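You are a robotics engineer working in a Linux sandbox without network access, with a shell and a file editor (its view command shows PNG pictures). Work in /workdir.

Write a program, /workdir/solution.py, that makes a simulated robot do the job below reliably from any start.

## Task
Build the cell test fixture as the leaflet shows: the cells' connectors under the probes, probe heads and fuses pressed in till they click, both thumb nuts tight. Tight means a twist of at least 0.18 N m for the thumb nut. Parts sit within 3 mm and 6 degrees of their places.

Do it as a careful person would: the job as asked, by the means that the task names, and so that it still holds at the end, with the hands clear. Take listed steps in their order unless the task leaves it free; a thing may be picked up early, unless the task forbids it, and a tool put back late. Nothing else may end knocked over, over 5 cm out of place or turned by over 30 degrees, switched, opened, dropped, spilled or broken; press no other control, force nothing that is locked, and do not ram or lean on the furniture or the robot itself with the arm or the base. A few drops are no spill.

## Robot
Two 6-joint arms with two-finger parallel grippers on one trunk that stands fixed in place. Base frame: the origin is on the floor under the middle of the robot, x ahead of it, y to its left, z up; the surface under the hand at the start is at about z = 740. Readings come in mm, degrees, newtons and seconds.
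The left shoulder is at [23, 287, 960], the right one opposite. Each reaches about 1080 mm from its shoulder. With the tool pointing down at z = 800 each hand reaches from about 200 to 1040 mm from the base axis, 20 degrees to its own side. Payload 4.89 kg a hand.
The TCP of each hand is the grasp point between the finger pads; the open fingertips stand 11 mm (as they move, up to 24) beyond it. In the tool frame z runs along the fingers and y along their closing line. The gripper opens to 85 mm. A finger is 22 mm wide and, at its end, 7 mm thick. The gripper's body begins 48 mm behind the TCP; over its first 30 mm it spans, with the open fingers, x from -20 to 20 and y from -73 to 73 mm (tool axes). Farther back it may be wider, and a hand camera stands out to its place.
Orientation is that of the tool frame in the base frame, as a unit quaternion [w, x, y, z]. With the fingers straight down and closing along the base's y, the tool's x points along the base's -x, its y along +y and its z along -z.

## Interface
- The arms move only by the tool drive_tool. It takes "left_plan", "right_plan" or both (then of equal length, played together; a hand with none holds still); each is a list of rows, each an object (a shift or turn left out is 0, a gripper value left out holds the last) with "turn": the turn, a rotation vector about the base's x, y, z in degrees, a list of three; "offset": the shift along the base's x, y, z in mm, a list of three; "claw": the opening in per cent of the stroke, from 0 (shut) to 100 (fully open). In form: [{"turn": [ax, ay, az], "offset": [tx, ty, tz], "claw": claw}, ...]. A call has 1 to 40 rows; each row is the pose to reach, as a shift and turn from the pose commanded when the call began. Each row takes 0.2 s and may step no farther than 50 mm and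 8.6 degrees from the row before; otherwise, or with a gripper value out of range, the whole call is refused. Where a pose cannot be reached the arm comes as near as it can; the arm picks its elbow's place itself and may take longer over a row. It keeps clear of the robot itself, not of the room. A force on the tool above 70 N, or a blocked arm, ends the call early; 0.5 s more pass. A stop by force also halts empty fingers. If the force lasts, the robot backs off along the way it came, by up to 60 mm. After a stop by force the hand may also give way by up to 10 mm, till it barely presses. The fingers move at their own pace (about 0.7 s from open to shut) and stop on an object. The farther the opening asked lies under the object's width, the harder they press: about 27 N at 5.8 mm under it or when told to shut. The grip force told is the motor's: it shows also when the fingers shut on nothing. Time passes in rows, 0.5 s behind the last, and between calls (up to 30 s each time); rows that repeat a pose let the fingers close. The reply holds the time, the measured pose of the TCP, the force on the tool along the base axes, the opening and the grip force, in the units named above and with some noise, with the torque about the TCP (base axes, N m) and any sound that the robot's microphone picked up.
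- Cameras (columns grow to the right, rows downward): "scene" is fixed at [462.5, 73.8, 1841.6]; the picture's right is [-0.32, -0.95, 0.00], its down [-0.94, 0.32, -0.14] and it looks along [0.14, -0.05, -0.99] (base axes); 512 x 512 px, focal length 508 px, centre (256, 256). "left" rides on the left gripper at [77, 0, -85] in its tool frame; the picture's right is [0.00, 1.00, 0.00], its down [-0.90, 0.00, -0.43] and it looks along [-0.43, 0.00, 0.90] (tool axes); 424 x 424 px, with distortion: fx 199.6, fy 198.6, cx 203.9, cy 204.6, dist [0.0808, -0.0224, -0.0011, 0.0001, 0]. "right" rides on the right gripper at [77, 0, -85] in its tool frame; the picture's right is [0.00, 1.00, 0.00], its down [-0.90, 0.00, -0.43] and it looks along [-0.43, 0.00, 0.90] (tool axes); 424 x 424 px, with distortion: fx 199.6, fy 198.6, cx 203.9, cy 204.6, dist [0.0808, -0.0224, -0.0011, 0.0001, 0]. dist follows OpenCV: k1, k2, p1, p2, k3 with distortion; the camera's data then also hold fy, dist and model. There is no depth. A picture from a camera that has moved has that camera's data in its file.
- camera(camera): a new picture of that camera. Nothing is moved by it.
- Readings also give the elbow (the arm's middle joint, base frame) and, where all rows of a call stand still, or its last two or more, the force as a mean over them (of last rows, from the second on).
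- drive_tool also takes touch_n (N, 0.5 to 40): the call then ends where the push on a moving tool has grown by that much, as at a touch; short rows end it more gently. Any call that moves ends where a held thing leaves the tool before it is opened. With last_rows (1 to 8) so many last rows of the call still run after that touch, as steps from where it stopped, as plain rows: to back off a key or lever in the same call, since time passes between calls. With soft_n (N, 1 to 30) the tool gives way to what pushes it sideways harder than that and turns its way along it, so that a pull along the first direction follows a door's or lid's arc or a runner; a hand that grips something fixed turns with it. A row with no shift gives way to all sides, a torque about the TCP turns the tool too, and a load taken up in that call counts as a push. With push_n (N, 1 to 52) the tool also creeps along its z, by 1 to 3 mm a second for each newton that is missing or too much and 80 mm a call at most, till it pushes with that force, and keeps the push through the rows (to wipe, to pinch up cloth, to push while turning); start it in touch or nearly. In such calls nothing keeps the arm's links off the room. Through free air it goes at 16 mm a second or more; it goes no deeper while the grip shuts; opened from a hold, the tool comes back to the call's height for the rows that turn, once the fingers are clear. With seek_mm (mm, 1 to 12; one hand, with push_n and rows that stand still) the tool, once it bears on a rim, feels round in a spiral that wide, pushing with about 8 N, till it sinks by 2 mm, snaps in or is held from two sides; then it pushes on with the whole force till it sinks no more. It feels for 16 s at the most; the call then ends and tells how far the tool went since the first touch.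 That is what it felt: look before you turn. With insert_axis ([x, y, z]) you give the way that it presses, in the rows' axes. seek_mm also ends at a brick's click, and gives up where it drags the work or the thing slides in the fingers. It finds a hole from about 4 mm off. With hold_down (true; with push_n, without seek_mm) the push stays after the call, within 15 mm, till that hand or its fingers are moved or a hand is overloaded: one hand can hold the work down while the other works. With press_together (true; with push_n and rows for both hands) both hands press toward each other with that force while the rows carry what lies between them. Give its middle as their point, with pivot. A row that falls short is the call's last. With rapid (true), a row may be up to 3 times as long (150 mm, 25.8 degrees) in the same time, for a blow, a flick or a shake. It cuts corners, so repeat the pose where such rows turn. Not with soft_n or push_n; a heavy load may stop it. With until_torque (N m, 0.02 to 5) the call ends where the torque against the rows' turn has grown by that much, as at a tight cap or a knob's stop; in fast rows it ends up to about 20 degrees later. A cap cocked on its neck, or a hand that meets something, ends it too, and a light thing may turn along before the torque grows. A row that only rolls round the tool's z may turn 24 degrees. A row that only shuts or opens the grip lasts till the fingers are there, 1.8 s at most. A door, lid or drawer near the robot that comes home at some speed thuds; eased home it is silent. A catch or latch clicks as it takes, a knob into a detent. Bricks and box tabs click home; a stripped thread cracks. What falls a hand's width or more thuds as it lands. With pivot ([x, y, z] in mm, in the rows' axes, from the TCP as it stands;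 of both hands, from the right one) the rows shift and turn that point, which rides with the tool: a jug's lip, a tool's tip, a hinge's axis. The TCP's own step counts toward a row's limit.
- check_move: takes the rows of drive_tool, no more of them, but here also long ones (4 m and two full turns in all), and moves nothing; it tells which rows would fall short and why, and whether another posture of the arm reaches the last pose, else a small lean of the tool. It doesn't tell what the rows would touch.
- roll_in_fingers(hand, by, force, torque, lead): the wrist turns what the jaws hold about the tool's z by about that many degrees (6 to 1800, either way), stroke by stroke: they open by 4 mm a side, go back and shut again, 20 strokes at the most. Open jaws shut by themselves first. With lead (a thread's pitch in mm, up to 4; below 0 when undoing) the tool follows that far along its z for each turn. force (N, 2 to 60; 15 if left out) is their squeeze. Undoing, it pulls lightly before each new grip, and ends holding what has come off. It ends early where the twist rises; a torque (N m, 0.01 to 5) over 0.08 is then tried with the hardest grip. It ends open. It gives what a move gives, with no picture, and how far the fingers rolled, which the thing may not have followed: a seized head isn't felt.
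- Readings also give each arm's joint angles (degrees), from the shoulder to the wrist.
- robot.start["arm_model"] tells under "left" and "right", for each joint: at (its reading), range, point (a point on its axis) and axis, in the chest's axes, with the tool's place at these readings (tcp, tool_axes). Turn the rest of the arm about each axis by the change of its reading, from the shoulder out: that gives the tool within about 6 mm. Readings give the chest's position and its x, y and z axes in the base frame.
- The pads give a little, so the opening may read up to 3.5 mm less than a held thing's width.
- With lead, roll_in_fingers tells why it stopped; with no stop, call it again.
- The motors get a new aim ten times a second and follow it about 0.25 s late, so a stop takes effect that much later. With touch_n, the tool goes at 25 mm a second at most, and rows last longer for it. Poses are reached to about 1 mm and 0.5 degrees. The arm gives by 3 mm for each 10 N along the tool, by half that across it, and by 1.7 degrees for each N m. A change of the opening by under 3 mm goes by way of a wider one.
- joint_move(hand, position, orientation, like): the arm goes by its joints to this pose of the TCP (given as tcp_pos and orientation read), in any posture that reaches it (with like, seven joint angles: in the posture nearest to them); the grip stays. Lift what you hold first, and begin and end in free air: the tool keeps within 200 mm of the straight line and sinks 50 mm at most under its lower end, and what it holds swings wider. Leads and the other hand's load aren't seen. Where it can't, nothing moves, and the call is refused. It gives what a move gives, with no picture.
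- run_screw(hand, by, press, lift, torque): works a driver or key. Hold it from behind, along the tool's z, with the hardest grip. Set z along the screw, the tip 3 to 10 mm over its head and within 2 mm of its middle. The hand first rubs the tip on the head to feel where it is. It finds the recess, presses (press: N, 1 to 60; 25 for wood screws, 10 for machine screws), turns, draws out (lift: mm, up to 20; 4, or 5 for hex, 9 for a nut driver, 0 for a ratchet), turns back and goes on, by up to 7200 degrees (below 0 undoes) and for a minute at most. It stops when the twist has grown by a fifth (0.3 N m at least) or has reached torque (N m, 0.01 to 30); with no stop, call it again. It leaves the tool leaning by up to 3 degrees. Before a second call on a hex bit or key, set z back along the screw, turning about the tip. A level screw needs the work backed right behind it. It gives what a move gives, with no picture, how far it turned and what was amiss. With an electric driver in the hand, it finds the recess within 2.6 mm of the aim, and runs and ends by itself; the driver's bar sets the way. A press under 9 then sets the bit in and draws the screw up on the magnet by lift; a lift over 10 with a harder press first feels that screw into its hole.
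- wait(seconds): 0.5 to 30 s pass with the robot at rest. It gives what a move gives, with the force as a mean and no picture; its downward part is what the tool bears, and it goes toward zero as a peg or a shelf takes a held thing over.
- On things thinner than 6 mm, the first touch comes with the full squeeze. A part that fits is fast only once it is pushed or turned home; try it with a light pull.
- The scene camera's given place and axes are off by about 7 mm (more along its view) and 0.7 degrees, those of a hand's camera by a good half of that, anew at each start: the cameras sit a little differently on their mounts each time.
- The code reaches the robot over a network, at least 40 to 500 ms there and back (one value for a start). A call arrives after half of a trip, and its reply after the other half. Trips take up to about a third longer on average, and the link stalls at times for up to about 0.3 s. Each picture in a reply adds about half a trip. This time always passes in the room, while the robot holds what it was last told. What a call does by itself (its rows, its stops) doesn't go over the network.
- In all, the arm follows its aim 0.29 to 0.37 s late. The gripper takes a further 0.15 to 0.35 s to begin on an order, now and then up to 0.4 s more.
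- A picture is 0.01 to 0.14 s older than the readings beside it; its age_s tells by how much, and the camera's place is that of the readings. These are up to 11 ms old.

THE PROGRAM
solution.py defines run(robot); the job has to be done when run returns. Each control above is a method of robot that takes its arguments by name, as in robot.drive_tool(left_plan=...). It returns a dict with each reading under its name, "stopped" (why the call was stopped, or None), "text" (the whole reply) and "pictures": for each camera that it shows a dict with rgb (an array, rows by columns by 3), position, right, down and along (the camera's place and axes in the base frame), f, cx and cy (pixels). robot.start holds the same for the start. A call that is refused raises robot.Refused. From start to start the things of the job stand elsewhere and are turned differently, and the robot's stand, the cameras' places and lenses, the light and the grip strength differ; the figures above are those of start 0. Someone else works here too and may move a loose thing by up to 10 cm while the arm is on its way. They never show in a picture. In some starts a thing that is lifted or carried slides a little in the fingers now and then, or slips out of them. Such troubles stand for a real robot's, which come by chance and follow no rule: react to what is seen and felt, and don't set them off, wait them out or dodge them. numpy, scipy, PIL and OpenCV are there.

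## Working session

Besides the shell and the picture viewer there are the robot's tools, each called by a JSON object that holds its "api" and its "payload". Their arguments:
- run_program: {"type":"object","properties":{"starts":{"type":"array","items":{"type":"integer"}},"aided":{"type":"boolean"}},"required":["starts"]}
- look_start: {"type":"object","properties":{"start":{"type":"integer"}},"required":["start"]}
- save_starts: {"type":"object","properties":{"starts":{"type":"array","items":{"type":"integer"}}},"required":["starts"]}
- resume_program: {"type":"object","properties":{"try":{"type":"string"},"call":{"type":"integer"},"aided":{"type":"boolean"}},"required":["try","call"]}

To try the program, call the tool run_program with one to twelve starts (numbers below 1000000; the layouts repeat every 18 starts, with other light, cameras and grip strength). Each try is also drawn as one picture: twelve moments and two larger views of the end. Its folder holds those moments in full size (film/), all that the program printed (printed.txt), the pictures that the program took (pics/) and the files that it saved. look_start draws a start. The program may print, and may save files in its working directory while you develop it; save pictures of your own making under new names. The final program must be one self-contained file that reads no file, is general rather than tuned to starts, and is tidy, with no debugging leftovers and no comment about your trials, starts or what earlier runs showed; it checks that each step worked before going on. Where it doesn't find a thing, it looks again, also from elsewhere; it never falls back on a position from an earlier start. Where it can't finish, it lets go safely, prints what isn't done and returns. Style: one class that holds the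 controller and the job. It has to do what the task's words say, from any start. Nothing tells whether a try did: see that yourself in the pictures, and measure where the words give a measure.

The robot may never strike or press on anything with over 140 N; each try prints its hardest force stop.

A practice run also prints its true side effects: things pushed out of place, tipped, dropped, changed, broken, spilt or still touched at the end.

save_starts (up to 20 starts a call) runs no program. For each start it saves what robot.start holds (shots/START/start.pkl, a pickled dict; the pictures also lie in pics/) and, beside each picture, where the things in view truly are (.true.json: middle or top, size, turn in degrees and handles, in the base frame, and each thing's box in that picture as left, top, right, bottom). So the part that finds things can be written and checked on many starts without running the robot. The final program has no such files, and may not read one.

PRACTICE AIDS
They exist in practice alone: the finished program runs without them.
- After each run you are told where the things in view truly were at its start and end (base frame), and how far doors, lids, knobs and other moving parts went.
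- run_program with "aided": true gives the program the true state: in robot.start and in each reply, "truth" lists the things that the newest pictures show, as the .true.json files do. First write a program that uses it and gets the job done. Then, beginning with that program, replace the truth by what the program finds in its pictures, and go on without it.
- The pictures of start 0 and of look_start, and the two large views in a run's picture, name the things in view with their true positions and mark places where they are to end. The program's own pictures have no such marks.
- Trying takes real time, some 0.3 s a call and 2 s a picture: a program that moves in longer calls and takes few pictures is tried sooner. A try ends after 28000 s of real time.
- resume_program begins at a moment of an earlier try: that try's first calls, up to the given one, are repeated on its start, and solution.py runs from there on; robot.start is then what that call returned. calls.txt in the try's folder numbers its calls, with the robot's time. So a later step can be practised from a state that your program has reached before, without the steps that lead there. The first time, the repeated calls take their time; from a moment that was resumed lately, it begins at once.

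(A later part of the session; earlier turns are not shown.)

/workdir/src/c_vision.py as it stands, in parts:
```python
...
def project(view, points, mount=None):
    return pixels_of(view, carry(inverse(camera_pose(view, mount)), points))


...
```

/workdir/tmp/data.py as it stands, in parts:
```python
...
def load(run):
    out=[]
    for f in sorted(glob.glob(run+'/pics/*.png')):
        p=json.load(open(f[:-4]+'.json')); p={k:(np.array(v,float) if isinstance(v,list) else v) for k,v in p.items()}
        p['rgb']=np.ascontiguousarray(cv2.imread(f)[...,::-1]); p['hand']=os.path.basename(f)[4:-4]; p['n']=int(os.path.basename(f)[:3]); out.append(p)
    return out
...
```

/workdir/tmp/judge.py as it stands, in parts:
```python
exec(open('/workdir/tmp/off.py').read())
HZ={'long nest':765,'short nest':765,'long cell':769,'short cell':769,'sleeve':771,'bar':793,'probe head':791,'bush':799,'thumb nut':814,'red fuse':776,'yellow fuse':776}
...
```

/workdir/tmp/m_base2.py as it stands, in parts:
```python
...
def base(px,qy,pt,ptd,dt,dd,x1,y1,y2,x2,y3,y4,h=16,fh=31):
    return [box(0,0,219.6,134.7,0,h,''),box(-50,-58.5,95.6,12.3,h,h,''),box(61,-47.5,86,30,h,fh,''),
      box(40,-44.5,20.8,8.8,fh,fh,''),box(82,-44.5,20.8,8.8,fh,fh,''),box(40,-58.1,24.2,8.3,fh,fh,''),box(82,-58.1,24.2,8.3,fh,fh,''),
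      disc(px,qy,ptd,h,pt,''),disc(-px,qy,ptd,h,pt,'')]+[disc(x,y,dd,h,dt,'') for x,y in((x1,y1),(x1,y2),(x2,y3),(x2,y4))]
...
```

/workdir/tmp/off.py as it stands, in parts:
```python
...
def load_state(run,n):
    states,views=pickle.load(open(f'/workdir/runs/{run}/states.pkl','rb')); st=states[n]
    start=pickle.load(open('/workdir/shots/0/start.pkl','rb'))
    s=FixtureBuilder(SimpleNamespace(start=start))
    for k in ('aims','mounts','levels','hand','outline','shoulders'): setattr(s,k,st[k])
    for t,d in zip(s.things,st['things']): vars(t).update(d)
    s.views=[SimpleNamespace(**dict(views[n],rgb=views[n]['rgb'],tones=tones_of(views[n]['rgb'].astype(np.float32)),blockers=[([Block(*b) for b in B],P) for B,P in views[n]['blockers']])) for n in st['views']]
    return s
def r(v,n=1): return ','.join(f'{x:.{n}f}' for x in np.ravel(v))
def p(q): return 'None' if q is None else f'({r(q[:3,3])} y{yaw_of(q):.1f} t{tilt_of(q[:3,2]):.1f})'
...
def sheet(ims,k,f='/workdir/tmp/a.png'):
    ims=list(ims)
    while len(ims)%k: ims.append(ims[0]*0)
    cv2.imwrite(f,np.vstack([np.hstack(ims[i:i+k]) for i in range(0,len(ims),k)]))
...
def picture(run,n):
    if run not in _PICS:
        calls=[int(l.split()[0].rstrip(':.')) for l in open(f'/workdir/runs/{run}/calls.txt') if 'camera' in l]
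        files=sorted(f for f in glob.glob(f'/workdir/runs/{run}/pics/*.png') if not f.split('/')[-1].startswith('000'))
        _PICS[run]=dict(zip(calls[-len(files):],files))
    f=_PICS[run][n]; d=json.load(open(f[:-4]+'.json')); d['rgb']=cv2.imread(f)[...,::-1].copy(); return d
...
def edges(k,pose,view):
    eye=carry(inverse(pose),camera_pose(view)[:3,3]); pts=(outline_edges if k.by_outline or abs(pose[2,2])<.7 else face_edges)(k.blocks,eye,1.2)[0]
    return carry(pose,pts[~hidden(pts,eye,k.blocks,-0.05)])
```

```bash
cd /workdir && cat tmp/off.py; cat tmp/v.py; cat tmp/show.sh; ls shots | wc -l; ls tmp/*.py
```

```text
"""Offline helpers: load the sources and a saved state."""
import glob,pickle,sys,os,json
exec('\n\n'.join(open(f).read() for f in sorted(glob.glob('/workdir/src/*.py'))))
def load_state(run,n):
    states,views=pickle.load(open(f'/workdir/runs/{run}/states.pkl','rb')); st=states[n]
    start=pickle.load(open('/workdir/shots/0/start.pkl','rb'))
    s=FixtureBuilder(SimpleNamespace(start=start))
    for k in ('aims','mounts','levels','hand','outline','shoulders'): setattr(s,k,st[k])
    for t,d in zip(s.things,st['things']): vars(t).update(d)
    s.views=[SimpleNamespace(**dict(views[n],rgb=views[n]['rgb'],tones=tones_of(views[n]['rgb'].astype(np.float32)),blockers=[([Block(*b) for b in B],P) for B,P in views[n]['blockers']])) for n in st['views']]
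    return s
def r(v,n=1): return ','.join(f'{x:.{n}f}' for x in np.ravel(v))
def p(q): return 'None' if q is None else f'({r(q[:3,3])} y{yaw_of(q):.1f} t{tilt_of(q[:3,2]):.1f})'
NAMES={'base':'fixture base','long nest':'long cell nest','short nest':'short cell nest','long cell':'long reference cell','short cell':'short reference cell','sleeve':'spacer sleeve','bar':'probe bar','bush':'clamp bush','red fuse':'red fuse plug','yellow fuse':'yellow fuse plug'}
_START=pickle.load(open('/workdir/shots/0/start.pkl','rb'))
def case_list(pattern='013_*'):
    out=[]
    for f in sorted(glob.glob(f'/workdir/runs/{pattern}/cases.pkl')):
        seen=set()
        for c in pickle.load(open(f,'rb')):
            if c['part'] is None: continue
            c['name']=f.split('/')[-2].replace('_start','s')+f"#{c['n']}"; c['again']=c['part'] in seen; seen.add(c['part']); out.append(c)
    return out
def open_case(c):
    s=FixtureBuilder(SimpleNamespace(start=_START)); s.outline=c['outline']; s.levels=dict.fromkeys(SIDES,c['level'])
    for t,d in zip(s.things,c['things']): vars(t).update(d)
    views=[SimpleNamespace(**dict(v,rgb=v['rgb'],tones=tones_of(v['rgb'].astype(np.float32)),blockers=[([Block(*b) for b in B],P) for B,P in v['blockers']])) for v in c['views']]
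    part=s.things[c['part']]; s.hand=views[0].hand
    cand=[t for T in c['truth'] for t in T if t['name']==NAMES.get(part.kind.name,part.kind.name)]
    others=[carry(t.pose,[0,0,t.kind.height/2]) for t in s.parts if t.kind is part.kind and t is not part and t.pose is not None]
    cand=[t for t in cand if all(length(o-t['centre'])>8 for o in others)]
    true=min(cand,key=lambda t:length(t['centre'][:2]-c['place'][:2]),default=None)
    return s,part,views,true
def crop(view,point,size=150,zoom=1,draw=None):
    im=view.rgb.astype(np.uint8)[...,::-1].copy(); u=project(view,np.array(point,float))
    k=zoom; M=np.array([[k,0,size*k/2-u[0]*k],[0,k,size*k/2-u[1]*k]]); im=cv2.warpAffine(im,M,(int(size*k),)*2,flags=cv2.INTER_CUBIC)
    if draw is not None:
        for q in project(view,draw): cv2.circle(im,tuple(np.round((q*k+M[:,2])*16).astype(int)),6,(255,0,255),-1,cv2.LINE_AA,4)
    return im
def sheet(ims,k,f='/workdir/tmp/a.png'):
    ims=list(ims)
    while len(ims)%k: ims.append(ims[0]*0)
    cv2.imwrite(f,np.vstack([np.hstack(ims[i:i+k]) for i in range(0,len(ims),k)]))
KINDS={k.name:k for k in [BASE,HOLDER]+[k for k,_,_ in STEPS]}
_PICS={}
def picture(run,n):
    if run not in _PICS:
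        calls=[int(l.split()[0].rstrip(':.')) for l in open(f'/workdir/runs/{run}/calls.txt') if 'camera' in l]
        files=sorted(f for f in glob.glob(f'/workdir/runs/{run}/pics/*.png') if not f.split('/')[-1].startswith('000'))
        _PICS[run]=dict(zip(calls[-len(files):],files))
    f=_PICS[run][n]; d=json.load(open(f[:-4]+'.json')); d['rgb']=cv2.imread(f)[...,::-1].copy(); return d
def blk(b): return [([Block(*x) for x in B],P) for B,P in b]
def fits_of(pat):
    for f0 in sorted(glob.glob(f'/workdir/runs/{pat}/fits.pkl')):
        for f in pickle.load(open(f0,'rb')):
            f['run']=f0.split('/')[-2]; f['n']=f['views'][0]['n']; yield f
def fit_view(f):
    v=f['views'][0]; pic=picture(f['run'],v['n']); given=v.get('given')
    if given is None: given=f['tool']@inverse(f['tool'])@given_pose(pic) if not os.environ.get('TOOLCAM') else f['tool']@_M0
    return make_view(pic,given,v['mount'],blk(v['blockers']))
_M0=inverse(shift(*_START['left_tcp_pos'])@DOWN)@given_pose(_START['pictures']['left'])
def true_of(f,pose=None):
    k=KINDS[f['kind']]; c=[t for t in f['truth'] if t['name']==NAMES.get(k.name,k.name)]
    mid=carry(f['out'] if pose is None else pose,[0,0,k.height/2])
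    return min(c,key=lambda t:length(t['centre']-mid),default=None)
def edges(k,pose,view):
    eye=carry(inverse(pose),camera_pose(view)[:3,3]); pts=(outline_edges if k.by_outline or abs(pose[2,2])<.7 else face_edges)(k.blocks,eye,1.2)[0]
    return carry(pose,pts[~hidden(pts,eye,k.blocks,-0.05)])
import sys; sys.path.insert(0,'/workdir/tmp')
import cv2,numpy as np,glob
# v.py RUN call1 call2 ... : contact sheet of pictures (by CALL number); optional crop=x0,y0,size
run=sys.argv[1]; ims=[]; crop=None
calls=[int(l.split()[0].rstrip(':.')) for l in open(f'{run}/calls.txt') if 'camera' in l]
files=sorted(f for f in glob.glob(f'{run}/pics/*.png') if not f.split('/')[-1].startswith('000'))
calls=calls[-len(files):]
args=[a for a in sys.argv[2:] if not a.startswith('crop')]
for a in sys.argv[2:]:
    if a.startswith('crop'): crop=[int(v) for v in a[5:].split(',')]
S=480 if len(args)>2 else 600
for n in args:
    im=cv2.imread(files[calls.index(int(n))])
    if crop: im=im[crop[1]:crop[1]+crop[2],crop[0]:crop[0]+crop[2]]
    im=cv2.resize(im,(S,S),interpolation=cv2.INTER_CUBIC); cv2.putText(im,n,(5,20),0,0.7,(0,0,255),2); ims.append(im)
k=2 if len(ims) in (1,2,4) else 3
while len(ims)%k: ims.append(ims[0]*0)
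cv2.imwrite('/workdir/tmp/a.png',np.vstack([np.hstack(ims[i:i+k]) for i in range(0,len(ims),k)]))
#!/bin/bash
# compact log: drops plain free moves
awk -v from="${2:-==}" 'index($0,from){on=1} on' $1/log.txt | grep -vE '^  #[0-9]+ . driv n[0-9]+ (-?[0-9.,-]+|claw100)  -> .* [0-9.]+ $' | grep -vE "touch_n.* [0-9.]+ $" | sed -e 's/ T [-0-9.,]* w/ w/' -e 's/0.0,0.0,0.0 //' -e 's/ t0.0)/)/g' -e 's/ tilt 0$//' | cut -c1-${3:-170}
18
tmp/base_x.py
tmp/cal0.py
tmp/col.py
tmp/data.py
tmp/debug.py
tmp/drop.py
tmp/dropdata.py
tmp/e_job_v1.py
tmp/ed.py
tmp/geo.py
tmp/judge.py
tmp/lib.py
tmp/m1.py
tmp/m2.py
tmp/m3.py
tmp/m_base.py
tmp/m_base2.py
tmp/m_parts.py
tmp/meas.py
tmp/mock.py
tmp/off.py
tmp/ortho.py
tmp/sheet.py
tmp/t1.py
tmp/t2.py
tmp/t3.py
tmp/t_age.py
tmp/t_age2.py
tmp/t_bias.py
tmp/t_cases.py
tmp/t_cell.py
tmp/t_cellfit.py
tmp/t_find.py
tmp/t_fresh.py
tmp/t_hold.py
tmp/t_hold2.py
tmp/t_loc.py
tmp/t_mask.py
tmp/t_modelfit.py
tmp/t_mos.py
tmp/t_mos2.py
tmp/t_multi.py
tmp/t_noplace.py
tmp/t_plan.py
tmp/t_refit.py
tmp/t_s1.py
tmp/t_s5.py
tmp/t_slides.py
tmp/t_view.py
tmp/t_why.py
tmp/tones.py
tmp/tr.py
tmp/v.py
```

```bash
cd /workdir && sed -n 1,90p runs/017_start46/log.txt | cut -c1-170; grep CAL runs/01[67]*/log.txt
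```

```text
  #1 l driv n8 -159.9,199.8,0.0  -> 430.1,478.6,1071.3 F 0.0,-0.3,0.0 T 0.03,0.05,0.04 w 84.8 0.1 
  #2 l driv n3 -0.1,0.7,-51.0  -> 430.5,479.6,1020.1 F 0.6,-0.6,-0.1 T 0.01,0.02,0.03 w 84.8 0.1 
  #3 r driv n6 -24.3,-177.4,0.0  -> 559.8,-429.6,1084.9 F 0.0,1.2,-0.1 T -0.05,-0.06,-0.04 w 84.9 0.1 
  #4 r driv n5 0.1,-0.2,-125.3  -> 560.3,-430.0,960.9 F -0.5,0.2,-0.1 T 0.01,-0.02,-0.01 w 84.9 0.2 
  #6 r driv n9 -0.1,300.0,-0.5  -> 560.6,-130.4,959.7 F -0.6,0.1,0.6 T -0.02,0.00,-0.01 w 84.9 0.1 
  #8 r driv n3 0.3,-0.2,60.1  -> 560.6,-130.3,1019.2 F 0.1,1.0,0.7 T -0.04,0.02,0.01 w 84.9 0.0 
  #9 r driv n11 -130.6,-349.6,0.4  -> 431.1,-480.1,1019.5 F 0.5,0.0,0.3 T -0.02,0.02,-0.03 w 84.9 0.1 
  #10 l driv n11 129.8,-349.8,0.1  -> 559.6,131.1,1018.9 F 0.0,0.4,-0.1 T -0.01,0.01,0.03 w 84.8 0.1 
  #11 l driv n3 0.2,-0.6,-59.5  -> 559.8,130.7,960.3 F 1.0,0.7,-0.7 T -0.02,0.01,0.01 w 84.8 0.0 
  #13 l driv n9 0.1,299.6,-0.1  -> 560.2,430.1,959.2 F 0.0,0.4,-0.2 T 0.02,-0.02,0.00 w 84.8 0.2 
    search base span 640 0.72 (806.1,143.6,740.0 y-82.8 t0.0)
    search leaflet span 640 0.48 (584.1,-485.5,740.0 y-87.9 t0.0)
  #15 l driv n14 259.9,-350.1,0.4  -> 819.6,80.1,960.4 F 0.0,-0.5,0.9 T -0.02,-0.02,-0.02 w 84.8 0.0 
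  #17 l driv n23 -17.4,281.6,-0.2  -> 803.1,361.2,960.6 F -0.8,1.2,-0.6 T -0.01,-0.01,-0.01 w 84.8 0.0 
  #18 l driv n4 -2.4,38.4,-0.0  -> 799.9,399.6,960.3 F 0.2,0.0,-0.2 T 0.00,0.02,0.00 w 84.8 0.2 
  #20 l driv n14 -60.0,-69.8,-0.1  -> 740.4,330.1,960.7 F -0.1,-0.3,0.0 T -0.02,0.01,0.00 w 84.8 0.1 
  #22 l driv n3 0.2,0.1,59.6  -> 740.6,330.4,1020.1 F -0.2,0.8,0.1 T -0.02,-0.01,0.01 w 84.8 0.0 
  #23 l driv n10 -310.5,149.8,-0.0  -> 430.0,478.6,1019.3 F 0.8,0.1,0.2 T -0.01,0.01,-0.03 w 84.8 0.1 
  #24 r driv n10 309.4,149.9,-0.2  -> 738.6,-329.3,1020.1 F -0.5,0.3,0.0 T -0.04,-0.01,0.03 w 84.9 0.1 
  #25 r driv n3 0.7,-0.4,-59.8  -> 738.7,-330.4,960.0 F -0.5,0.0,-0.5 T -0.02,-0.01,-0.02 w 84.9 0.1 
  #27 r driv n13 60.6,-69.8,0.0  -> 800.5,-399.6,960.7 F -0.4,0.6,-0.9 T 0.02,0.01,0.02 w 84.9 0.1 
  #29 r driv n23 17.4,281.4,-0.3  -> 818.5,-117.9,959.5 F -0.2,0.1,1.2 T 0.00,-0.03,0.00 w 84.9 0.0 
  #30 r driv n4 2.4,38.4,-0.0  -> 820.3,-79.8,959.8 F -0.1,-0.6,-1.2 T 0.01,-0.02,-0.02 w 84.9 0.0 
    search base span 640 0.74 (800.9,138.3,740.0 y-90.1 t0.0)
    search leaflet span 640 0.62 (1019.1,159.2,740.0 y2.5 t0.0)
    search parts holder span 640 0.60 (755.7,-135.8,740.0 y-92.2 t0.0)
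    search cell rest span 640 0.82 (932.4,386.0,740.0 y83.4 t0.0)
    search long nest span 640 0.87 (738.8,326.5,740.0 y33.4 t0.0)
    search short nest span 640 0.41 (622.7,82.3,740.0 y101.8 t0.0)
    search long cell span 25 0.56 (939.3,425.4,754.0 y-7.5 t0.0)
    search short cell span 25 0.64 (926.9,342.8,754.0 y-7.7 t0.0)
    search bar span 640 0.73 (943.8,106.0,740.0 y113.2 t0.0)
  #32 r driv n2 claw0  -> 820.3,-79.9,959.9 F -0.5,0.5,1.0 T 0.03,0.03,-0.01 w 0.1 28.7 
  #33 r driv n14 -156.5,-66.8,-0.1  -> 663.9,-147.7,959.2 F -0.3,0.6,-0.1 T -0.02,0.02,-0.04 w 0.1 29.1 
  #34 r driv n4 -0.1,0.5,-89.5  -> 664.1,-146.3,870.6 F -0.6,0.4,-0.1 T -0.01,0.06,-0.01 w 0.1 29.7 
  #35 r driv n3 0.2,0.2,-74.7  -> 663.9,-146.5,796.0 F 0.2,-0.4,0.0 T 0.01,0.00,0.01 w 0.1 28.9 
  #36 r driv n28 0.0,0.0,0.0 {'push_n': 4} -> 664.0,-146.4,763.9 F -1.0,-0.4,4.5 T 0.01,0.01,0.00 w 0.1 28.9 
  #37 r driv n5 0.0,0.0,0.0 {'push_n': 4} -> 664.0,-146.4,763.9 F -0.8,0.0,5.6 T -0.01,0.01,-0.04 w 0.1 29.1 
  #38 r driv n4 0.0,0.0,112.6  -> 663.8,-146.4,874.7 F 0.2,-0.9,0.5 T 0.00,-0.02,0.03 w 0.1 29.1 
  #39 r driv n2 claw100  -> 663.8,-146.3,874.7 F 0.4,0.1,-0.2 T 0.01,0.01,-0.01 w 85.1 0.0 
  #40 r driv n18 91.8,10.6,-4.2  -> 755.6,-136.0,870.6 F 0.3,-0.5,-0.6 T 0.02,0.01,0.00 w 85.1 0.0 
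  #42 r driv n13 0.1,0.1,39.8  -> 755.7,-136.2,910.5 F 0.7,-0.3,-0.1 T -0.01,-0.02,0.01 w 85.1 0.0 
  #44 r driv n14 0.0,0.2,-40.2  -> 756.0,-135.7,870.5 F 0.3,-0.3,-0.9 T 0.01,0.00,-0.01 w 85.1 0.1 
  #46 r driv n14 -0.1,-0.0,39.8  -> 755.8,-135.5,909.9 F -0.3,0.2,-0.1 T -0.01,0.03,-0.04 w 85.1 0.1 
  CAL right level 740.10 mount -3.82,-0.70,6.52,0.16,0.22,0.19
  #48 r driv n4 0.0,0.1,110.1  -> 755.6,-135.6,1020.4 F 0.0,0.7,-0.2 T -0.01,0.01,0.02 w 85.1 0.0 
  #49 r driv n21 -325.7,-344.4,-0.1  -> 430.0,-479.2,1020.3 F -0.2,-0.3,-0.2 T 0.02,-0.01,-0.02 w 85.1 0.1 
  #50 l driv n2 claw0  -> 430.2,478.6,1019.4 F 0.6,-0.7,0.1 T 0.01,-0.02,0.00 w 0.1 27.0 
  #51 l driv n10 239.2,-235.3,-0.3  -> 668.7,245.0,1019.6 F 0.7,0.5,0.2 T 0.00,-0.01,0.03 w 0.1 27.3 
  #52 l driv n5 0.3,-0.5,-149.5  -> 668.9,243.7,869.7 F -0.2,-0.1,0.4 T 0.02,-0.02,0.02 w 0.1 27.0 
  #53 l driv n3 -0.2,-0.1,-75.1  -> 667.8,244.2,794.7 F 0.0,-0.3,0.2 T -0.01,0.01,-0.03 w 0.1 26.8 
  #54 l driv n28 0.0,0.0,0.0 {'push_n': 4} -> 668.5,243.9,763.8 F -1.1,-0.4,2.6 T 0.03,0.00,-0.03 w 0.1 26.9 
  #55 l driv n5 0.0,0.0,0.0 {'push_n': 4} -> 668.4,243.9,763.7 F -2.0,0.1,4.8 T -0.04,0.06,0.00 w 0.1 27.1 
  #56 l driv n4 0.0,0.0,112.3  -> 667.8,243.6,874.5 F -0.1,-0.3,0.2 T -0.01,0.03,0.01 w 0.1 26.8 
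  #57 l driv n2 claw100  -> 668.3,243.8,874.3 F -0.4,0.2,-0.1 T 0.00,0.01,-0.03 w 85.0 0.0 
  #58 l driv n21 132.6,-105.5,-4.1  -> 801.2,138.0,870.1 F -0.1,-0.3,0.2 T -0.01,0.02,0.00 w 85.0 0.1 
  #60 l driv n14 -0.1,0.2,39.9  -> 800.9,138.3,909.9 F 0.4,1.8,0.1 T 0.00,0.03,-0.02 w 85.0 0.1 
  #62 l driv n14 0.0,0.0,-40.0  -> 800.5,138.3,869.9 F -0.2,0.4,-0.2 T 0.00,0.01,-0.01 w 85.0 0.0 
  #64 l driv n14 0.2,0.0,40.0  -> 800.9,137.9,909.8 F 0.5,0.8,0.4 T -0.02,0.04,0.01 w 85.0 0.0 
  CAL left level 739.90 mount 0.03,-1.32,-2.32,-0.23,-0.25,-0.06
    search probe head span 640 0.74 (932.1,-193.2,739.9 y176.0 t0.0)
    search probe head span 640 0.38 (839.7,-238.2,739.9 y81.2 t0.0)
    search red fuse span 640 0.32 (664.3,-238.2,739.9 y90.0 t0.0)
    search yellow fuse span 640 0.53 (647.7,167.1,739.9 y0.0 t0.0)
    search sleeve span 640 0.37 (389.3,-81.8,739.9 y0.0 t0.0)
    search sleeve span 640 0.36 (1076.7,-136.3,739.9 y0.0 t0.0)
    search thumb nut span 640 0.53 (579.0,-67.6,739.9 y0.0 t0.0)
    search thumb nut span 640 0.44 (669.0,-39.1,739.9 y0.0 t0.0)
    search bush span 640 0.38 (704.6,349.6,739.9 y0.0 t0.0)
    search bush span 640 0.39 (728.3,366.2,739.9 y0.0 t0.0)
== long nest at #65 t=174.2 cpu 28
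  PLAN left (0, 48.5, 4.5, 0, 1.5) open 14 lean 0/0 from (766.7,302.9,739.9 y30.2 t0.0) 0s
  #66 l driv n23 -30.1,145.0,-0.0  -> 771.4,282.8,909.4 F -0.8,-0.2,0.4 T -0.03,-0.01,0.03 w 85.0 0.1 
  #67 l driv n4 -4.1,19.8,-0.0  -> 767.0,302.8,909.4 F -0.5,0.3,0.1 T -0.01,0.02,-0.02 w 85.0 0.0 
  #68 l driv n4 -0.2,0.0,-104.1  -> 766.3,302.4,806.3 F 0.3,-0.3,-0.1 T 0.00,0.01,-0.01 w 85.0 0.0 
  #69 l driv n2 claw74  -> 766.3,302.4,806.4 F -0.8,-0.1,0.8 T 0.03,-0.01,0.00 w 62.5 0.0 
    fit long nest v70 (770.3,303.3,739.9 y29.0 t0.0) sup 0.07 d -1.5,3.4,0.0 rot 0.0,-0.0,1.2 err -24.7,-101.7,0.1 yaw -5.0 tilt 0
    search long nest span 20 0.01 (785.9,303.7,739.9 y87.7 t0.0)
    fit long nest v70 (786.9,307.1,739.9 y88.0 t0.0) sup 0.01 d 2.5,2.7,-0.0 rot -0.0,0.0,-0.3 err -8.1,-97.9,0.1 yaw 54.0 tilt 0
    search long nest span 130 0.85 (795.2,406.9,739.9 y32.7 t0.0)
    fit long nest v70 (795.4,405.5,739.6 y34.2 t0.0) sup 0.91 d -1.3,-0.5,0.3 rot -0.0,0.0,-1.5 err 0.4,0.5,-0.2 yaw 0.2 tilt 0
!! long nest: it is not quite where it was
== long nest at #70 t=192.2 cpu 30
  PLAN left (0, 48.5, 4.5, 0, 1.5) open 14 lean 0/0 from (795.4,405.5,739.6 y34.2 t0.0) 0s
  #71 l driv n2 -0.2,-0.2,7.0  -> 766.0,302.5,813.5 F 0.4,0.1,0.3 T 0.00,-0.03,-0.01 w 62.5 0.0 
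  #72 l driv n4 29.2,103.0,-0.4  -> 795.3,405.4,813.3 F 0.3,0.0,-0.1 T 0.00,0.02,-0.03 w 62.5 0.1 
    fit long nest v73 (795.1,405.5,739.9 y34.2 t0.0) sup 0.88 d 0.2,-0.2,-0.3 rot -0.0,0.0,0.1 err 0.1,0.5,0.1 yaw 0.2 tilt 0
  #74 l driv n2 -0.2,0.1,-35.2  -> 795.3,405.4,777.4 F 1.2,0.7,0.1 T 0.03,-0.01,-0.05 w 62.5 0.0 
    fit long nest v75 (795.0,405.5,739.8 y34.2 t0.0) sup 0.90 d 0.1,-0.1,0.1 rot 0.0,-0.0,-0.0 err -0.0,0.5,-0.0 yaw 0.2 tilt 0
  #76 l driv n2 -0.2,0.1,-14.4 {'touch_n': 6} -> 795.3,405.3,762.8 F -0.1,-0.3,0.0 T -0.02,0.00,0.01 w 62.5 0.1 
runs/016_start1/log.txt:  CAL right level 740.20 mount -0.88,-1.77,1.80,0.12,0.13,0.13
runs/016_start1/log.txt:  CAL left level 740.10 mount 2.44,-1.55,-5.72,-0.28,-0.13,-0.42
runs/016_start14/log.txt:  CAL right level 740.10 mount 3.22,2.16,3.52,0.00,-0.22,-0.19
runs/016_start14/log.txt:  CAL left level 740.30 mount -0.19,-0.32,-4.66,0.23,0.33,-0.03
runs/016_start27/log.txt:  CAL right level 740.20 mount 1.44,-0.10,4.43,0.03,-0.07,-0.02
runs/016_start27/log.txt:  CAL left level 740.20 mount -0.25,1.09,-0.38,-0.20,0.42,-0.04
runs/016_start29/log.txt:  CAL right level 740.10 mount -0.88,1.24,7.27,-0.11,0.32,0.01
runs/016_start29/log.txt:  CAL left level 739.90 mount 1.05,-3.24,-7.18,0.45,-0.32,0.15
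runs/017_start1/log.txt:  CAL right level 740.40 mount -0.89,-1.96,1.55,0.06,0.15,0.10
runs/017_start1/log.txt:  CAL left level 740.00 mount 2.19,-1.37,-5.69,-0.25,-0.08,-0.31
runs/017_start39/log.txt:  CAL right level 740.10 mount 3.78,-2.35,-1.43,0.32,0.00,-0.03
runs/017_start39/log.txt:  CAL left level 740.00 mount -0.76,0.23,-7.14,-0.10,-0.36,-0.14
runs/017_start40/log.txt:  CAL right level 740.00 mount 0.87,-3.03,-6.07,-0.10,-0.11,0.01
runs/017_start40/log.txt:  CAL left level 739.90 mount -0.17,0.96,1.04,0.36,-0.00,0.10
runs/017_start42/log.txt:  CAL right level 740.10 mount 0.20,3.03,-3.85,0.46,0.23,0.12
runs/017_start42/log.txt:  CAL left level 740.10 mount 1.20,-1.01,3.23,0.07,-0.21,0.13
runs/017_start43/log.txt:  CAL right level 740.10 mount 1.99,1.83,0.78,0.25,0.10,-0.08
runs/017_start43/log.txt:  CAL left level 740.10 mount 2.29,-4.22,4.06,0.06,0.23,0.17
runs/017_start46/log.txt:  CAL right level 740.10 mount -3.82,-0.70,6.52,0.16,0.22,0.19
runs/017_start46/log.txt:  CAL left level 739.90 mount 0.03,-1.32,-2.32,-0.23,-0.25,-0.06
```

```bash
cd /workdir && python3 tmp/v.py runs/017_start46 5 7 26 31 41 45 14 16 59
```

```text
(no output)
```

View /workdir/tmp/a.png

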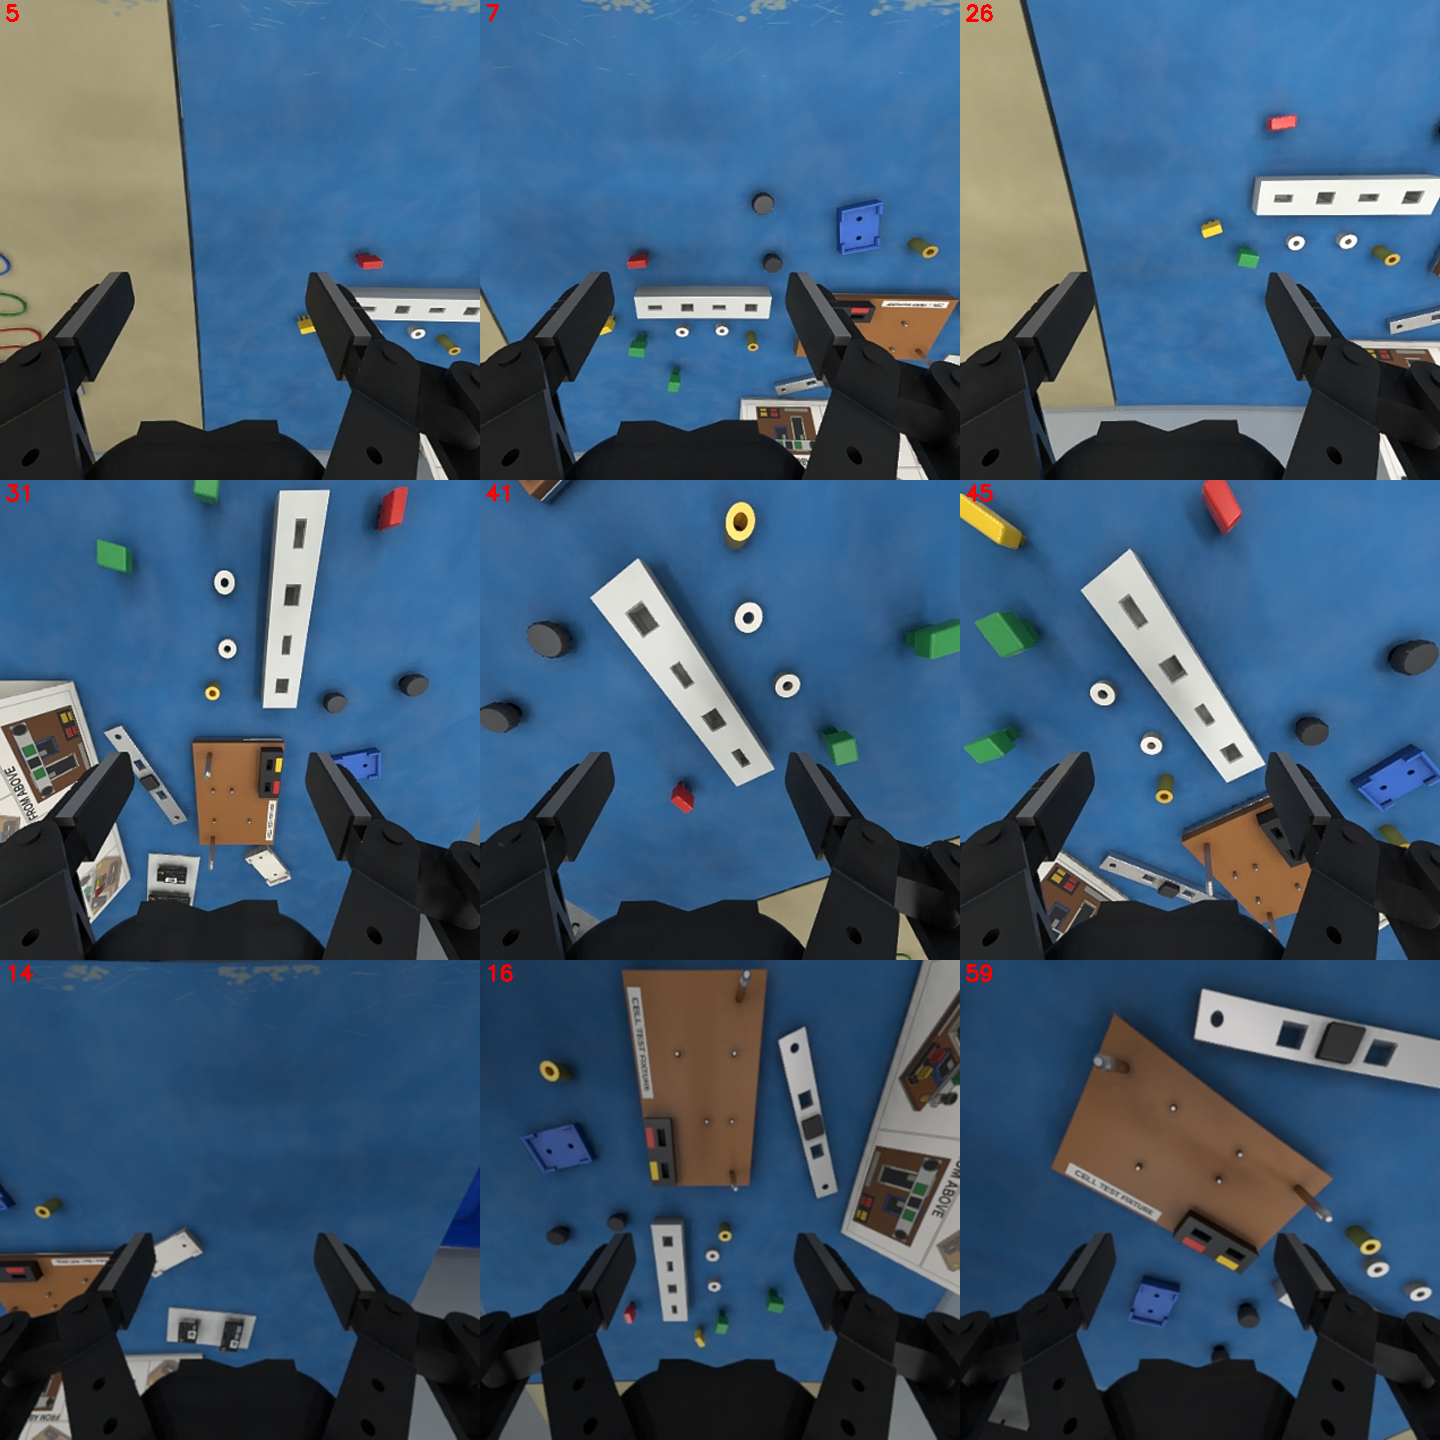

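```bash
cd /workdir && cat > tmp/t_46.py <<'E'
exec(open('/workdir/tmp/off.py').read())
run='017_start46'
s=load_state(run,65)
print(s.mounts, [ (v.n,v.hand) for v in s.views])
print(p(s.holder.pose),p(s.base.pose))
ims=[]
for v in s.views:
    if v.n not in (7,26,31,41,43,45): continue
    im=cv2.resize(v.rgb[...,::-1],None,fx=1.2,fy=1.2,interpolation=cv2.INTER_CUBIC)
    for t in v.truth:
        if t['name'] in ('clamp bush','spacer sleeve','thumb nut'):
            c=np.array(t['centre'],float); c[2]=2*c[2]-740
            cv2.circle(im,tuple(np.round(project(v,c)*1.2).astype(int)),2,(255,0,255),-1)
    for th in (s.holder,s.base):
        for q in project(v,edges(th.kind,th.pose,v)): cv2.circle(im,tuple(np.round(q*1.2).astype(int)),0,(0,0,255),-1)
    ims.append(im)
sheet(ims,3)
pic=picture(run,7); print({k:v for k,v in pic.items() if k!='rgb'})
pic=picture(run,14); print({k:v for k,v in pic.items() if k!='rgb'})
E
python3 tmp/t_46.py
```

```text
{'left': array([ 0.02619484, -1.32192825, -2.32464334, -0.22835245, -0.25224592,
       -0.06436077]), 'right': array([-3.81893894, -0.69643822,  6.51583775,  0.16042639,  0.21861145,
        0.18849782])} [(5, 'right'), (7, 'right'), (12, 'left'), (14, 'left'), (16, 'left'), (19, 'left'), (21, 'left'), (26, 'right'), (28, 'right'), (31, 'right'), (41, 'right'), (43, 'right'), (45, 'right'), (47, 'right'), (59, 'left'), (61, 'left'), (63, 'left'), (65, 'left')]
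(757.1,-128.1,740.1 y-90.4 t0.0) (802.4,139.9,739.9 y-89.8 t0.0)
{'position': [483.9, -130.9, 1044.9], 'right': [0.0015, 1.0, -0.0003], 'down': [0.9025, -0.0012, 0.4308], 'along': [0.4308, -0.0009, -0.9025], 'f': 199.6, 'cx': 203.9, 'cy': 204.6, 'fy': 198.6, 'dist': [0.0808, -0.0224, -0.0011, 0.0001, 0], 'model': 'radial', 'age_s': 0.125}
{'position': [483.8, 429.0, 1043.2], 'right': [0.0011, 1.0, -0.0003], 'down': [0.9026, -0.0009, 0.4305], 'along': [0.4305, -0.0007, -0.9026], 'f': 199.6, 'cx': 203.9, 'cy': 204.6, 'fy': 198.6, 'dist': [0.0808, -0.0224, -0.0011, 0.0001, 0], 'model': 'radial', 'age_s': 0.128}
```

View /workdir/tmp/a.png

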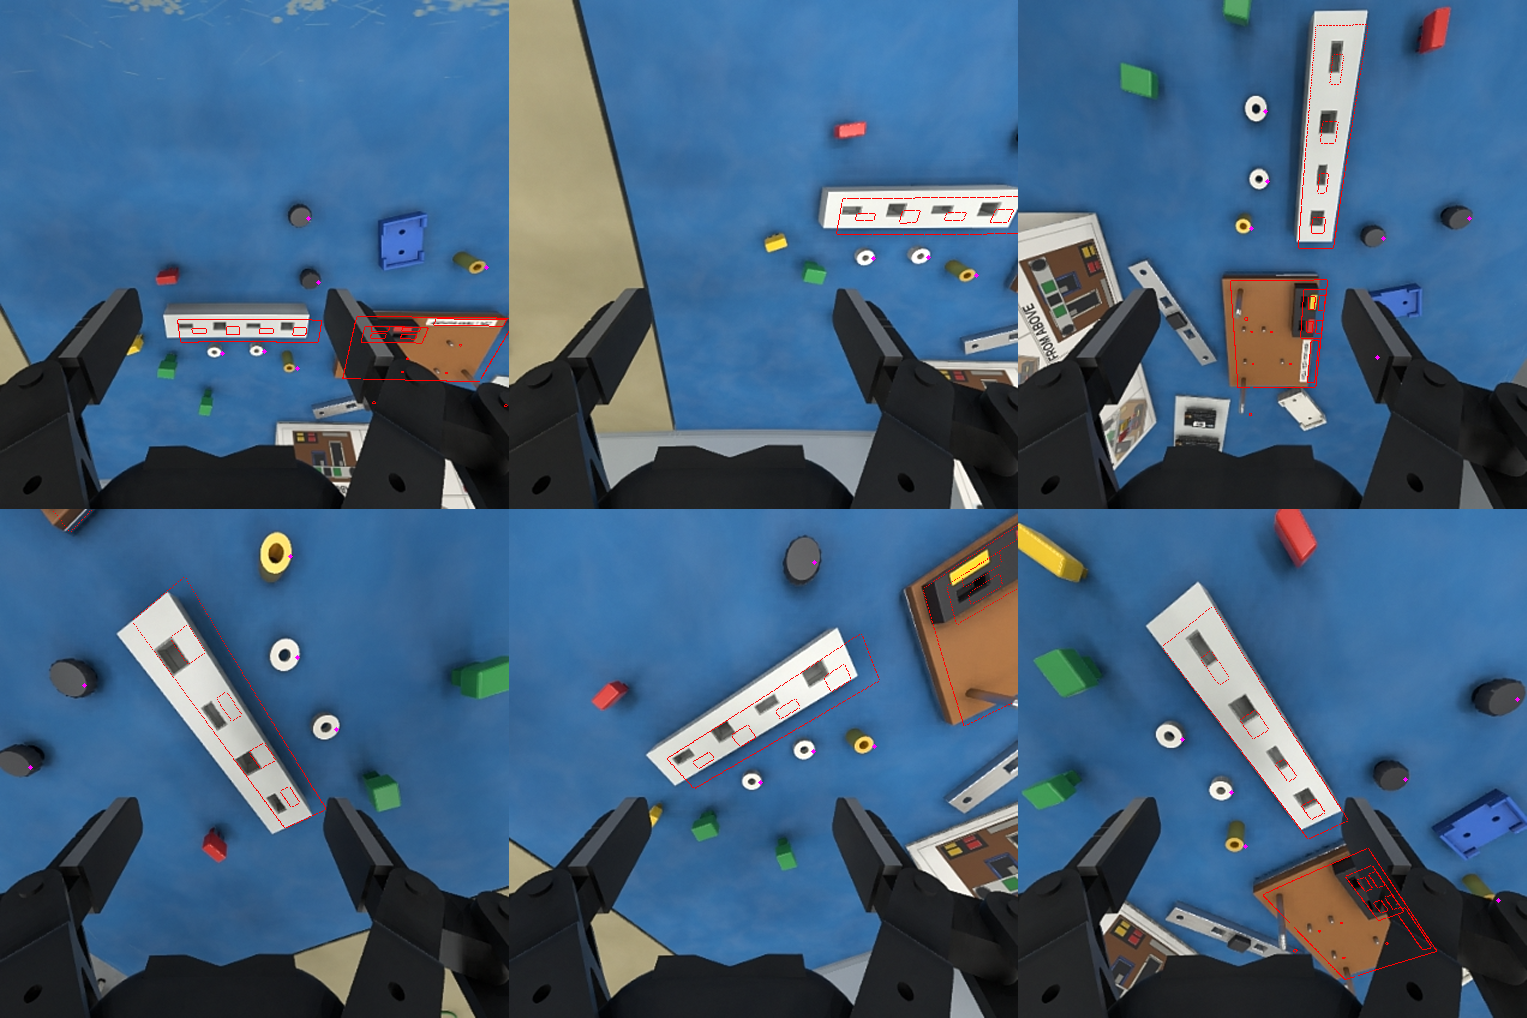

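```bash
cd /workdir && ls runs/*/cases.pkl | wc -l; cat > tmp/t_cal.py <<'E'
exec(open('/workdir/tmp/off.py').read())
import time,copy
for f in sorted(glob.glob('/workdir/runs/01[3-7]*/cases.pkl')):
    for c in pickle.load(open(f,'rb')):
        if c['part'] is not None or len(c['views'])!=4: continue
        print(f.split('/')[-2],c['n'],c['views'][0]['hand'],r(c['views'][0]['mount']),r(c['place']), list(c['views'][0]))
E
python3 tmp/t_cal.py | cut -c1-150 | head -70
```

```text
21
013_start1 46 left 0.0,0.0,0.0,0.0,0.0,0.0 649.5,127.9,740.2 ['rgb', 'tones', 'given', 'mount', 'blockers', 'focal', 'centre', 'dist', 'n', 'hand', 't
013_start1 64 right 0.0,0.0,0.0,0.0,0.0,0.0 751.0,-183.4,740.2 ['rgb', 'tones', 'given', 'mount', 'blockers', 'focal', 'centre', 'dist', 'n', 'hand', 
013_start10 46 left 0.0,0.0,0.0,0.0,0.0,0.0 800.9,138.3,739.9 ['rgb', 'tones', 'given', 'mount', 'blockers', 'focal', 'centre', 'dist', 'n', 'hand', '
013_start10 64 right 0.0,0.0,0.0,0.0,0.0,0.0 755.7,-131.0,740.0 ['rgb', 'tones', 'given', 'mount', 'blockers', 'focal', 'centre', 'dist', 'n', 'hand',
013_start4 47 left 0.0,0.0,0.0,0.0,0.0,0.0 706.9,138.3,740.0 ['rgb', 'tones', 'given', 'mount', 'blockers', 'focal', 'centre', 'dist', 'n', 'hand', 't
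013_start4 65 right 0.0,0.0,0.0,0.0,0.0,0.0 655.7,-135.8,740.1 ['rgb', 'tones', 'given', 'mount', 'blockers', 'focal', 'centre', 'dist', 'n', 'hand', 
013_start6 47 left 0.0,0.0,0.0,0.0,0.0,0.0 571.2,28.7,739.9 ['rgb', 'tones', 'given', 'mount', 'blockers', 'focal', 'centre', 'dist', 'n', 'hand', 'tr
013_start6 65 right 0.0,0.0,0.0,0.0,0.0,0.0 646.2,-283.5,739.9 ['rgb', 'tones', 'given', 'mount', 'blockers', 'focal', 'centre', 'dist', 'n', 'hand', 
013_start7 47 left 0.0,0.0,0.0,0.0,0.0,0.0 560.8,70.5,740.1 ['rgb', 'tones', 'given', 'mount', 'blockers', 'focal', 'centre', 'dist', 'n', 'hand', 'tr
013_start7 65 right 0.0,0.0,0.0,0.0,0.0,0.0 598.5,-235.8,740.0 ['rgb', 'tones', 'given', 'mount', 'blockers', 'focal', 'centre', 'dist', 'n', 'hand', 
013_start9 47 left 0.0,0.0,0.0,0.0,0.0,0.0 628.6,248.0,740.0 ['rgb', 'tones', 'given', 'mount', 'blockers', 'focal', 'centre', 'dist', 'n', 'hand', 't
013_start9 65 right 0.0,0.0,0.0,0.0,0.0,0.0 693.8,-135.8,740.2 ['rgb', 'tones', 'given', 'mount', 'blockers', 'focal', 'centre', 'dist', 'n', 'hand', 
015_start0 47 right 0.0,0.0,0.0,0.0,0.0,0.0 650.9,-183.4,740.3 ['rgb', 'tones', 'given', 'mount', 'blockers', 'focal', 'centre', 'dist', 'n', 'hand', 
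015_start0 65 left 0.0,0.0,0.0,0.0,0.0,0.0 602.5,300.2,740.2 ['rgb', 'tones', 'given', 'mount', 'blockers', 'focal', 'centre', 'dist', 'n', 'hand', 't
015_start1 46 right 0.0,0.0,0.0,0.0,0.0,0.0 751.0,-183.4,740.4 ['rgb', 'tones', 'given', 'mount', 'blockers', 'focal', 'centre', 'dist', 'n', 'hand', 
015_start1 64 left 0.0,0.0,0.0,0.0,0.0,0.0 649.5,127.9,740.1 ['rgb', 'tones', 'given', 'mount', 'blockers', 'focal', 'centre', 'dist', 'n', 'hand', 't
015_start14 46 right 0.0,0.0,0.0,0.0,0.0,0.0 751.0,-235.8,740.1 ['rgb', 'tones', 'given', 'mount', 'blockers', 'focal', 'centre', 'dist', 'n', 'hand',
015_start14 64 left 0.0,0.0,0.0,0.0,0.0,0.0 800.9,39.2,740.0 ['rgb', 'tones', 'given', 'mount', 'blockers', 'focal', 'centre', 'dist', 'n', 'hand', 't
015_start5 47 right 0.0,0.0,0.0,0.0,0.0,0.0 751.0,-83.4,740.0 ['rgb', 'tones', 'given', 'mount', 'blockers', 'focal', 'centre', 'dist', 'n', 'hand', '
015_start5 65 left 0.0,0.0,0.0,0.0,0.0,0.0 785.3,206.2,740.0 ['rgb', 'tones', 'given', 'mount', 'blockers', 'focal', 'centre', 'dist', 'n', 'hand', 't
015_start8 47 right 0.0,0.0,0.0,0.0,0.0,0.0 646.2,-283.5,740.1 ['rgb', 'tones', 'given', 'mount', 'blockers', 'focal', 'centre', 'dist', 'n', 'hand', 
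015_start8 65 left 0.0,0.0,0.0,0.0,0.0,0.0 686.1,-44.4,739.9 ['rgb', 'tones', 'given', 'mount', 'blockers', 'focal', 'centre', 'dist', 'n', 'hand', 't
016_start1 46 right 0.0,0.0,0.0,0.0,0.0,0.0 751.0,-183.4,740.2 ['rgb', 'tones', 'given', 'mount', 'blockers', 'focal', 'centre', 'dist', 'n', 'hand', 
016_start1 64 left 0.0,0.0,0.0,0.0,0.0,0.0 649.5,127.9,740.1 ['rgb', 'tones', 'given', 'mount', 'blockers', 'focal', 'centre', 'dist', 'n', 'hand', 't
016_start14 46 right 0.0,0.0,0.0,0.0,0.0,0.0 751.0,-235.8,740.1 ['rgb', 'tones', 'given', 'mount', 'blockers', 'focal', 'centre', 'dist', 'n', 'hand',
016_start14 64 left 0.0,0.0,0.0,0.0,0.0,0.0 800.9,39.2,740.3 ['rgb', 'tones', 'given', 'mount', 'blockers', 'focal', 'centre', 'dist', 'n', 'hand', 't
016_start27 46 right 0.0,0.0,0.0,0.0,0.0,0.0 698.6,-135.8,740.2 ['rgb', 'tones', 'given', 'mount', 'blockers', 'focal', 'centre', 'dist', 'n', 'hand',
016_start27 64 left 0.0,0.0,0.0,0.0,0.0,0.0 628.6,242.7,740.2 ['rgb', 'tones', 'given', 'mount', 'blockers', 'focal', 'centre', 'dist', 'n', 'hand', '
016_start29 46 right 0.0,0.0,0.0,0.0,0.0,0.0 593.7,-235.8,740.1 ['rgb', 'tones', 'given', 'mount', 'blockers', 'focal', 'centre', 'dist', 'n', 'hand',
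016_start29 64 left 0.0,0.0,0.0,0.0,0.0,0.0 660.0,39.2,739.9 ['rgb', 'tones', 'given', 'mount', 'blockers', 'focal', 'centre', 'dist', 'n', 'hand', 't
017_start1 46 right 0.0,0.0,0.0,0.0,0.0,0.0 751.0,-183.4,740.4 ['rgb', 'tones', 'given', 'mount', 'blockers', 'focal', 'centre', 'dist', 'n', 'hand', 
017_start1 64 left 0.0,0.0,0.0,0.0,0.0,0.0 649.5,127.9,740.0 ['rgb', 'tones', 'given', 'mount', 'blockers', 'focal', 'centre', 'dist', 'n', 'hand', 't
017_start39 47 right 0.0,0.0,0.0,0.0,0.0,0.0 603.3,-135.8,740.1 ['rgb', 'tones', 'given', 'mount', 'blockers', 'focal', 'centre', 'dist', 'n', 'hand',
017_start39 65 left 0.0,0.0,0.0,0.0,0.0,0.0 654.7,143.6,740.0 ['rgb', 'tones', 'given', 'mount', 'blockers', 'focal', 'centre', 'dist', 'n', 'hand', '
017_start40 47 right 0.0,0.0,0.0,0.0,0.0,0.0 650.9,-135.8,740.0 ['rgb', 'tones', 'given', 'mount', 'blockers', 'focal', 'centre', 'dist', 'n', 'hand',
017_start40 65 left 0.0,0.0,0.0,0.0,0.0,0.0 701.7,138.3,739.9 ['rgb', 'tones', 'given', 'mount', 'blockers', 'focal', 'centre', 'dist', 'n', 'hand', '
017_start42 47 right 0.0,0.0,0.0,0.0,0.0,0.0 650.9,-288.2,740.1 ['rgb', 'tones', 'given', 'mount', 'blockers', 'focal', 'centre', 'dist', 'n', 'hand',
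017_start42 65 left 0.0,0.0,0.0,0.0,0.0,0.0 576.4,33.9,740.1 ['rgb', 'tones', 'given', 'mount', 'blockers', 'focal', 'centre', 'dist', 'n', 'hand', 't
017_start43 46 right 0.0,0.0,0.0,0.0,0.0,0.0 598.5,-235.8,740.1 ['rgb', 'tones', 'given', 'mount', 'blockers', 'focal', 'centre', 'dist', 'n', 'hand',
017_start43 64 left 0.0,0.0,0.0,0.0,0.0,0.0 566.0,65.3,740.1 ['rgb', 'tones', 'given', 'mount', 'blockers', 'focal', 'centre', 'dist', 'n', 'hand', 't
017_start46 47 right 0.0,0.0,0.0,0.0,0.0,0.0 755.7,-135.8,740.1 ['rgb', 'tones', 'given', 'mount', 'blockers', 'focal', 'centre', 'dist', 'n', 'hand',
017_start46 65 left 0.0,0.0,0.0,0.0,0.0,0.0 800.9,138.3,739.9 ['rgb', 'tones', 'given', 'mount', 'blockers', 'focal', 'centre', 'dist', 'n', 'hand', '
```

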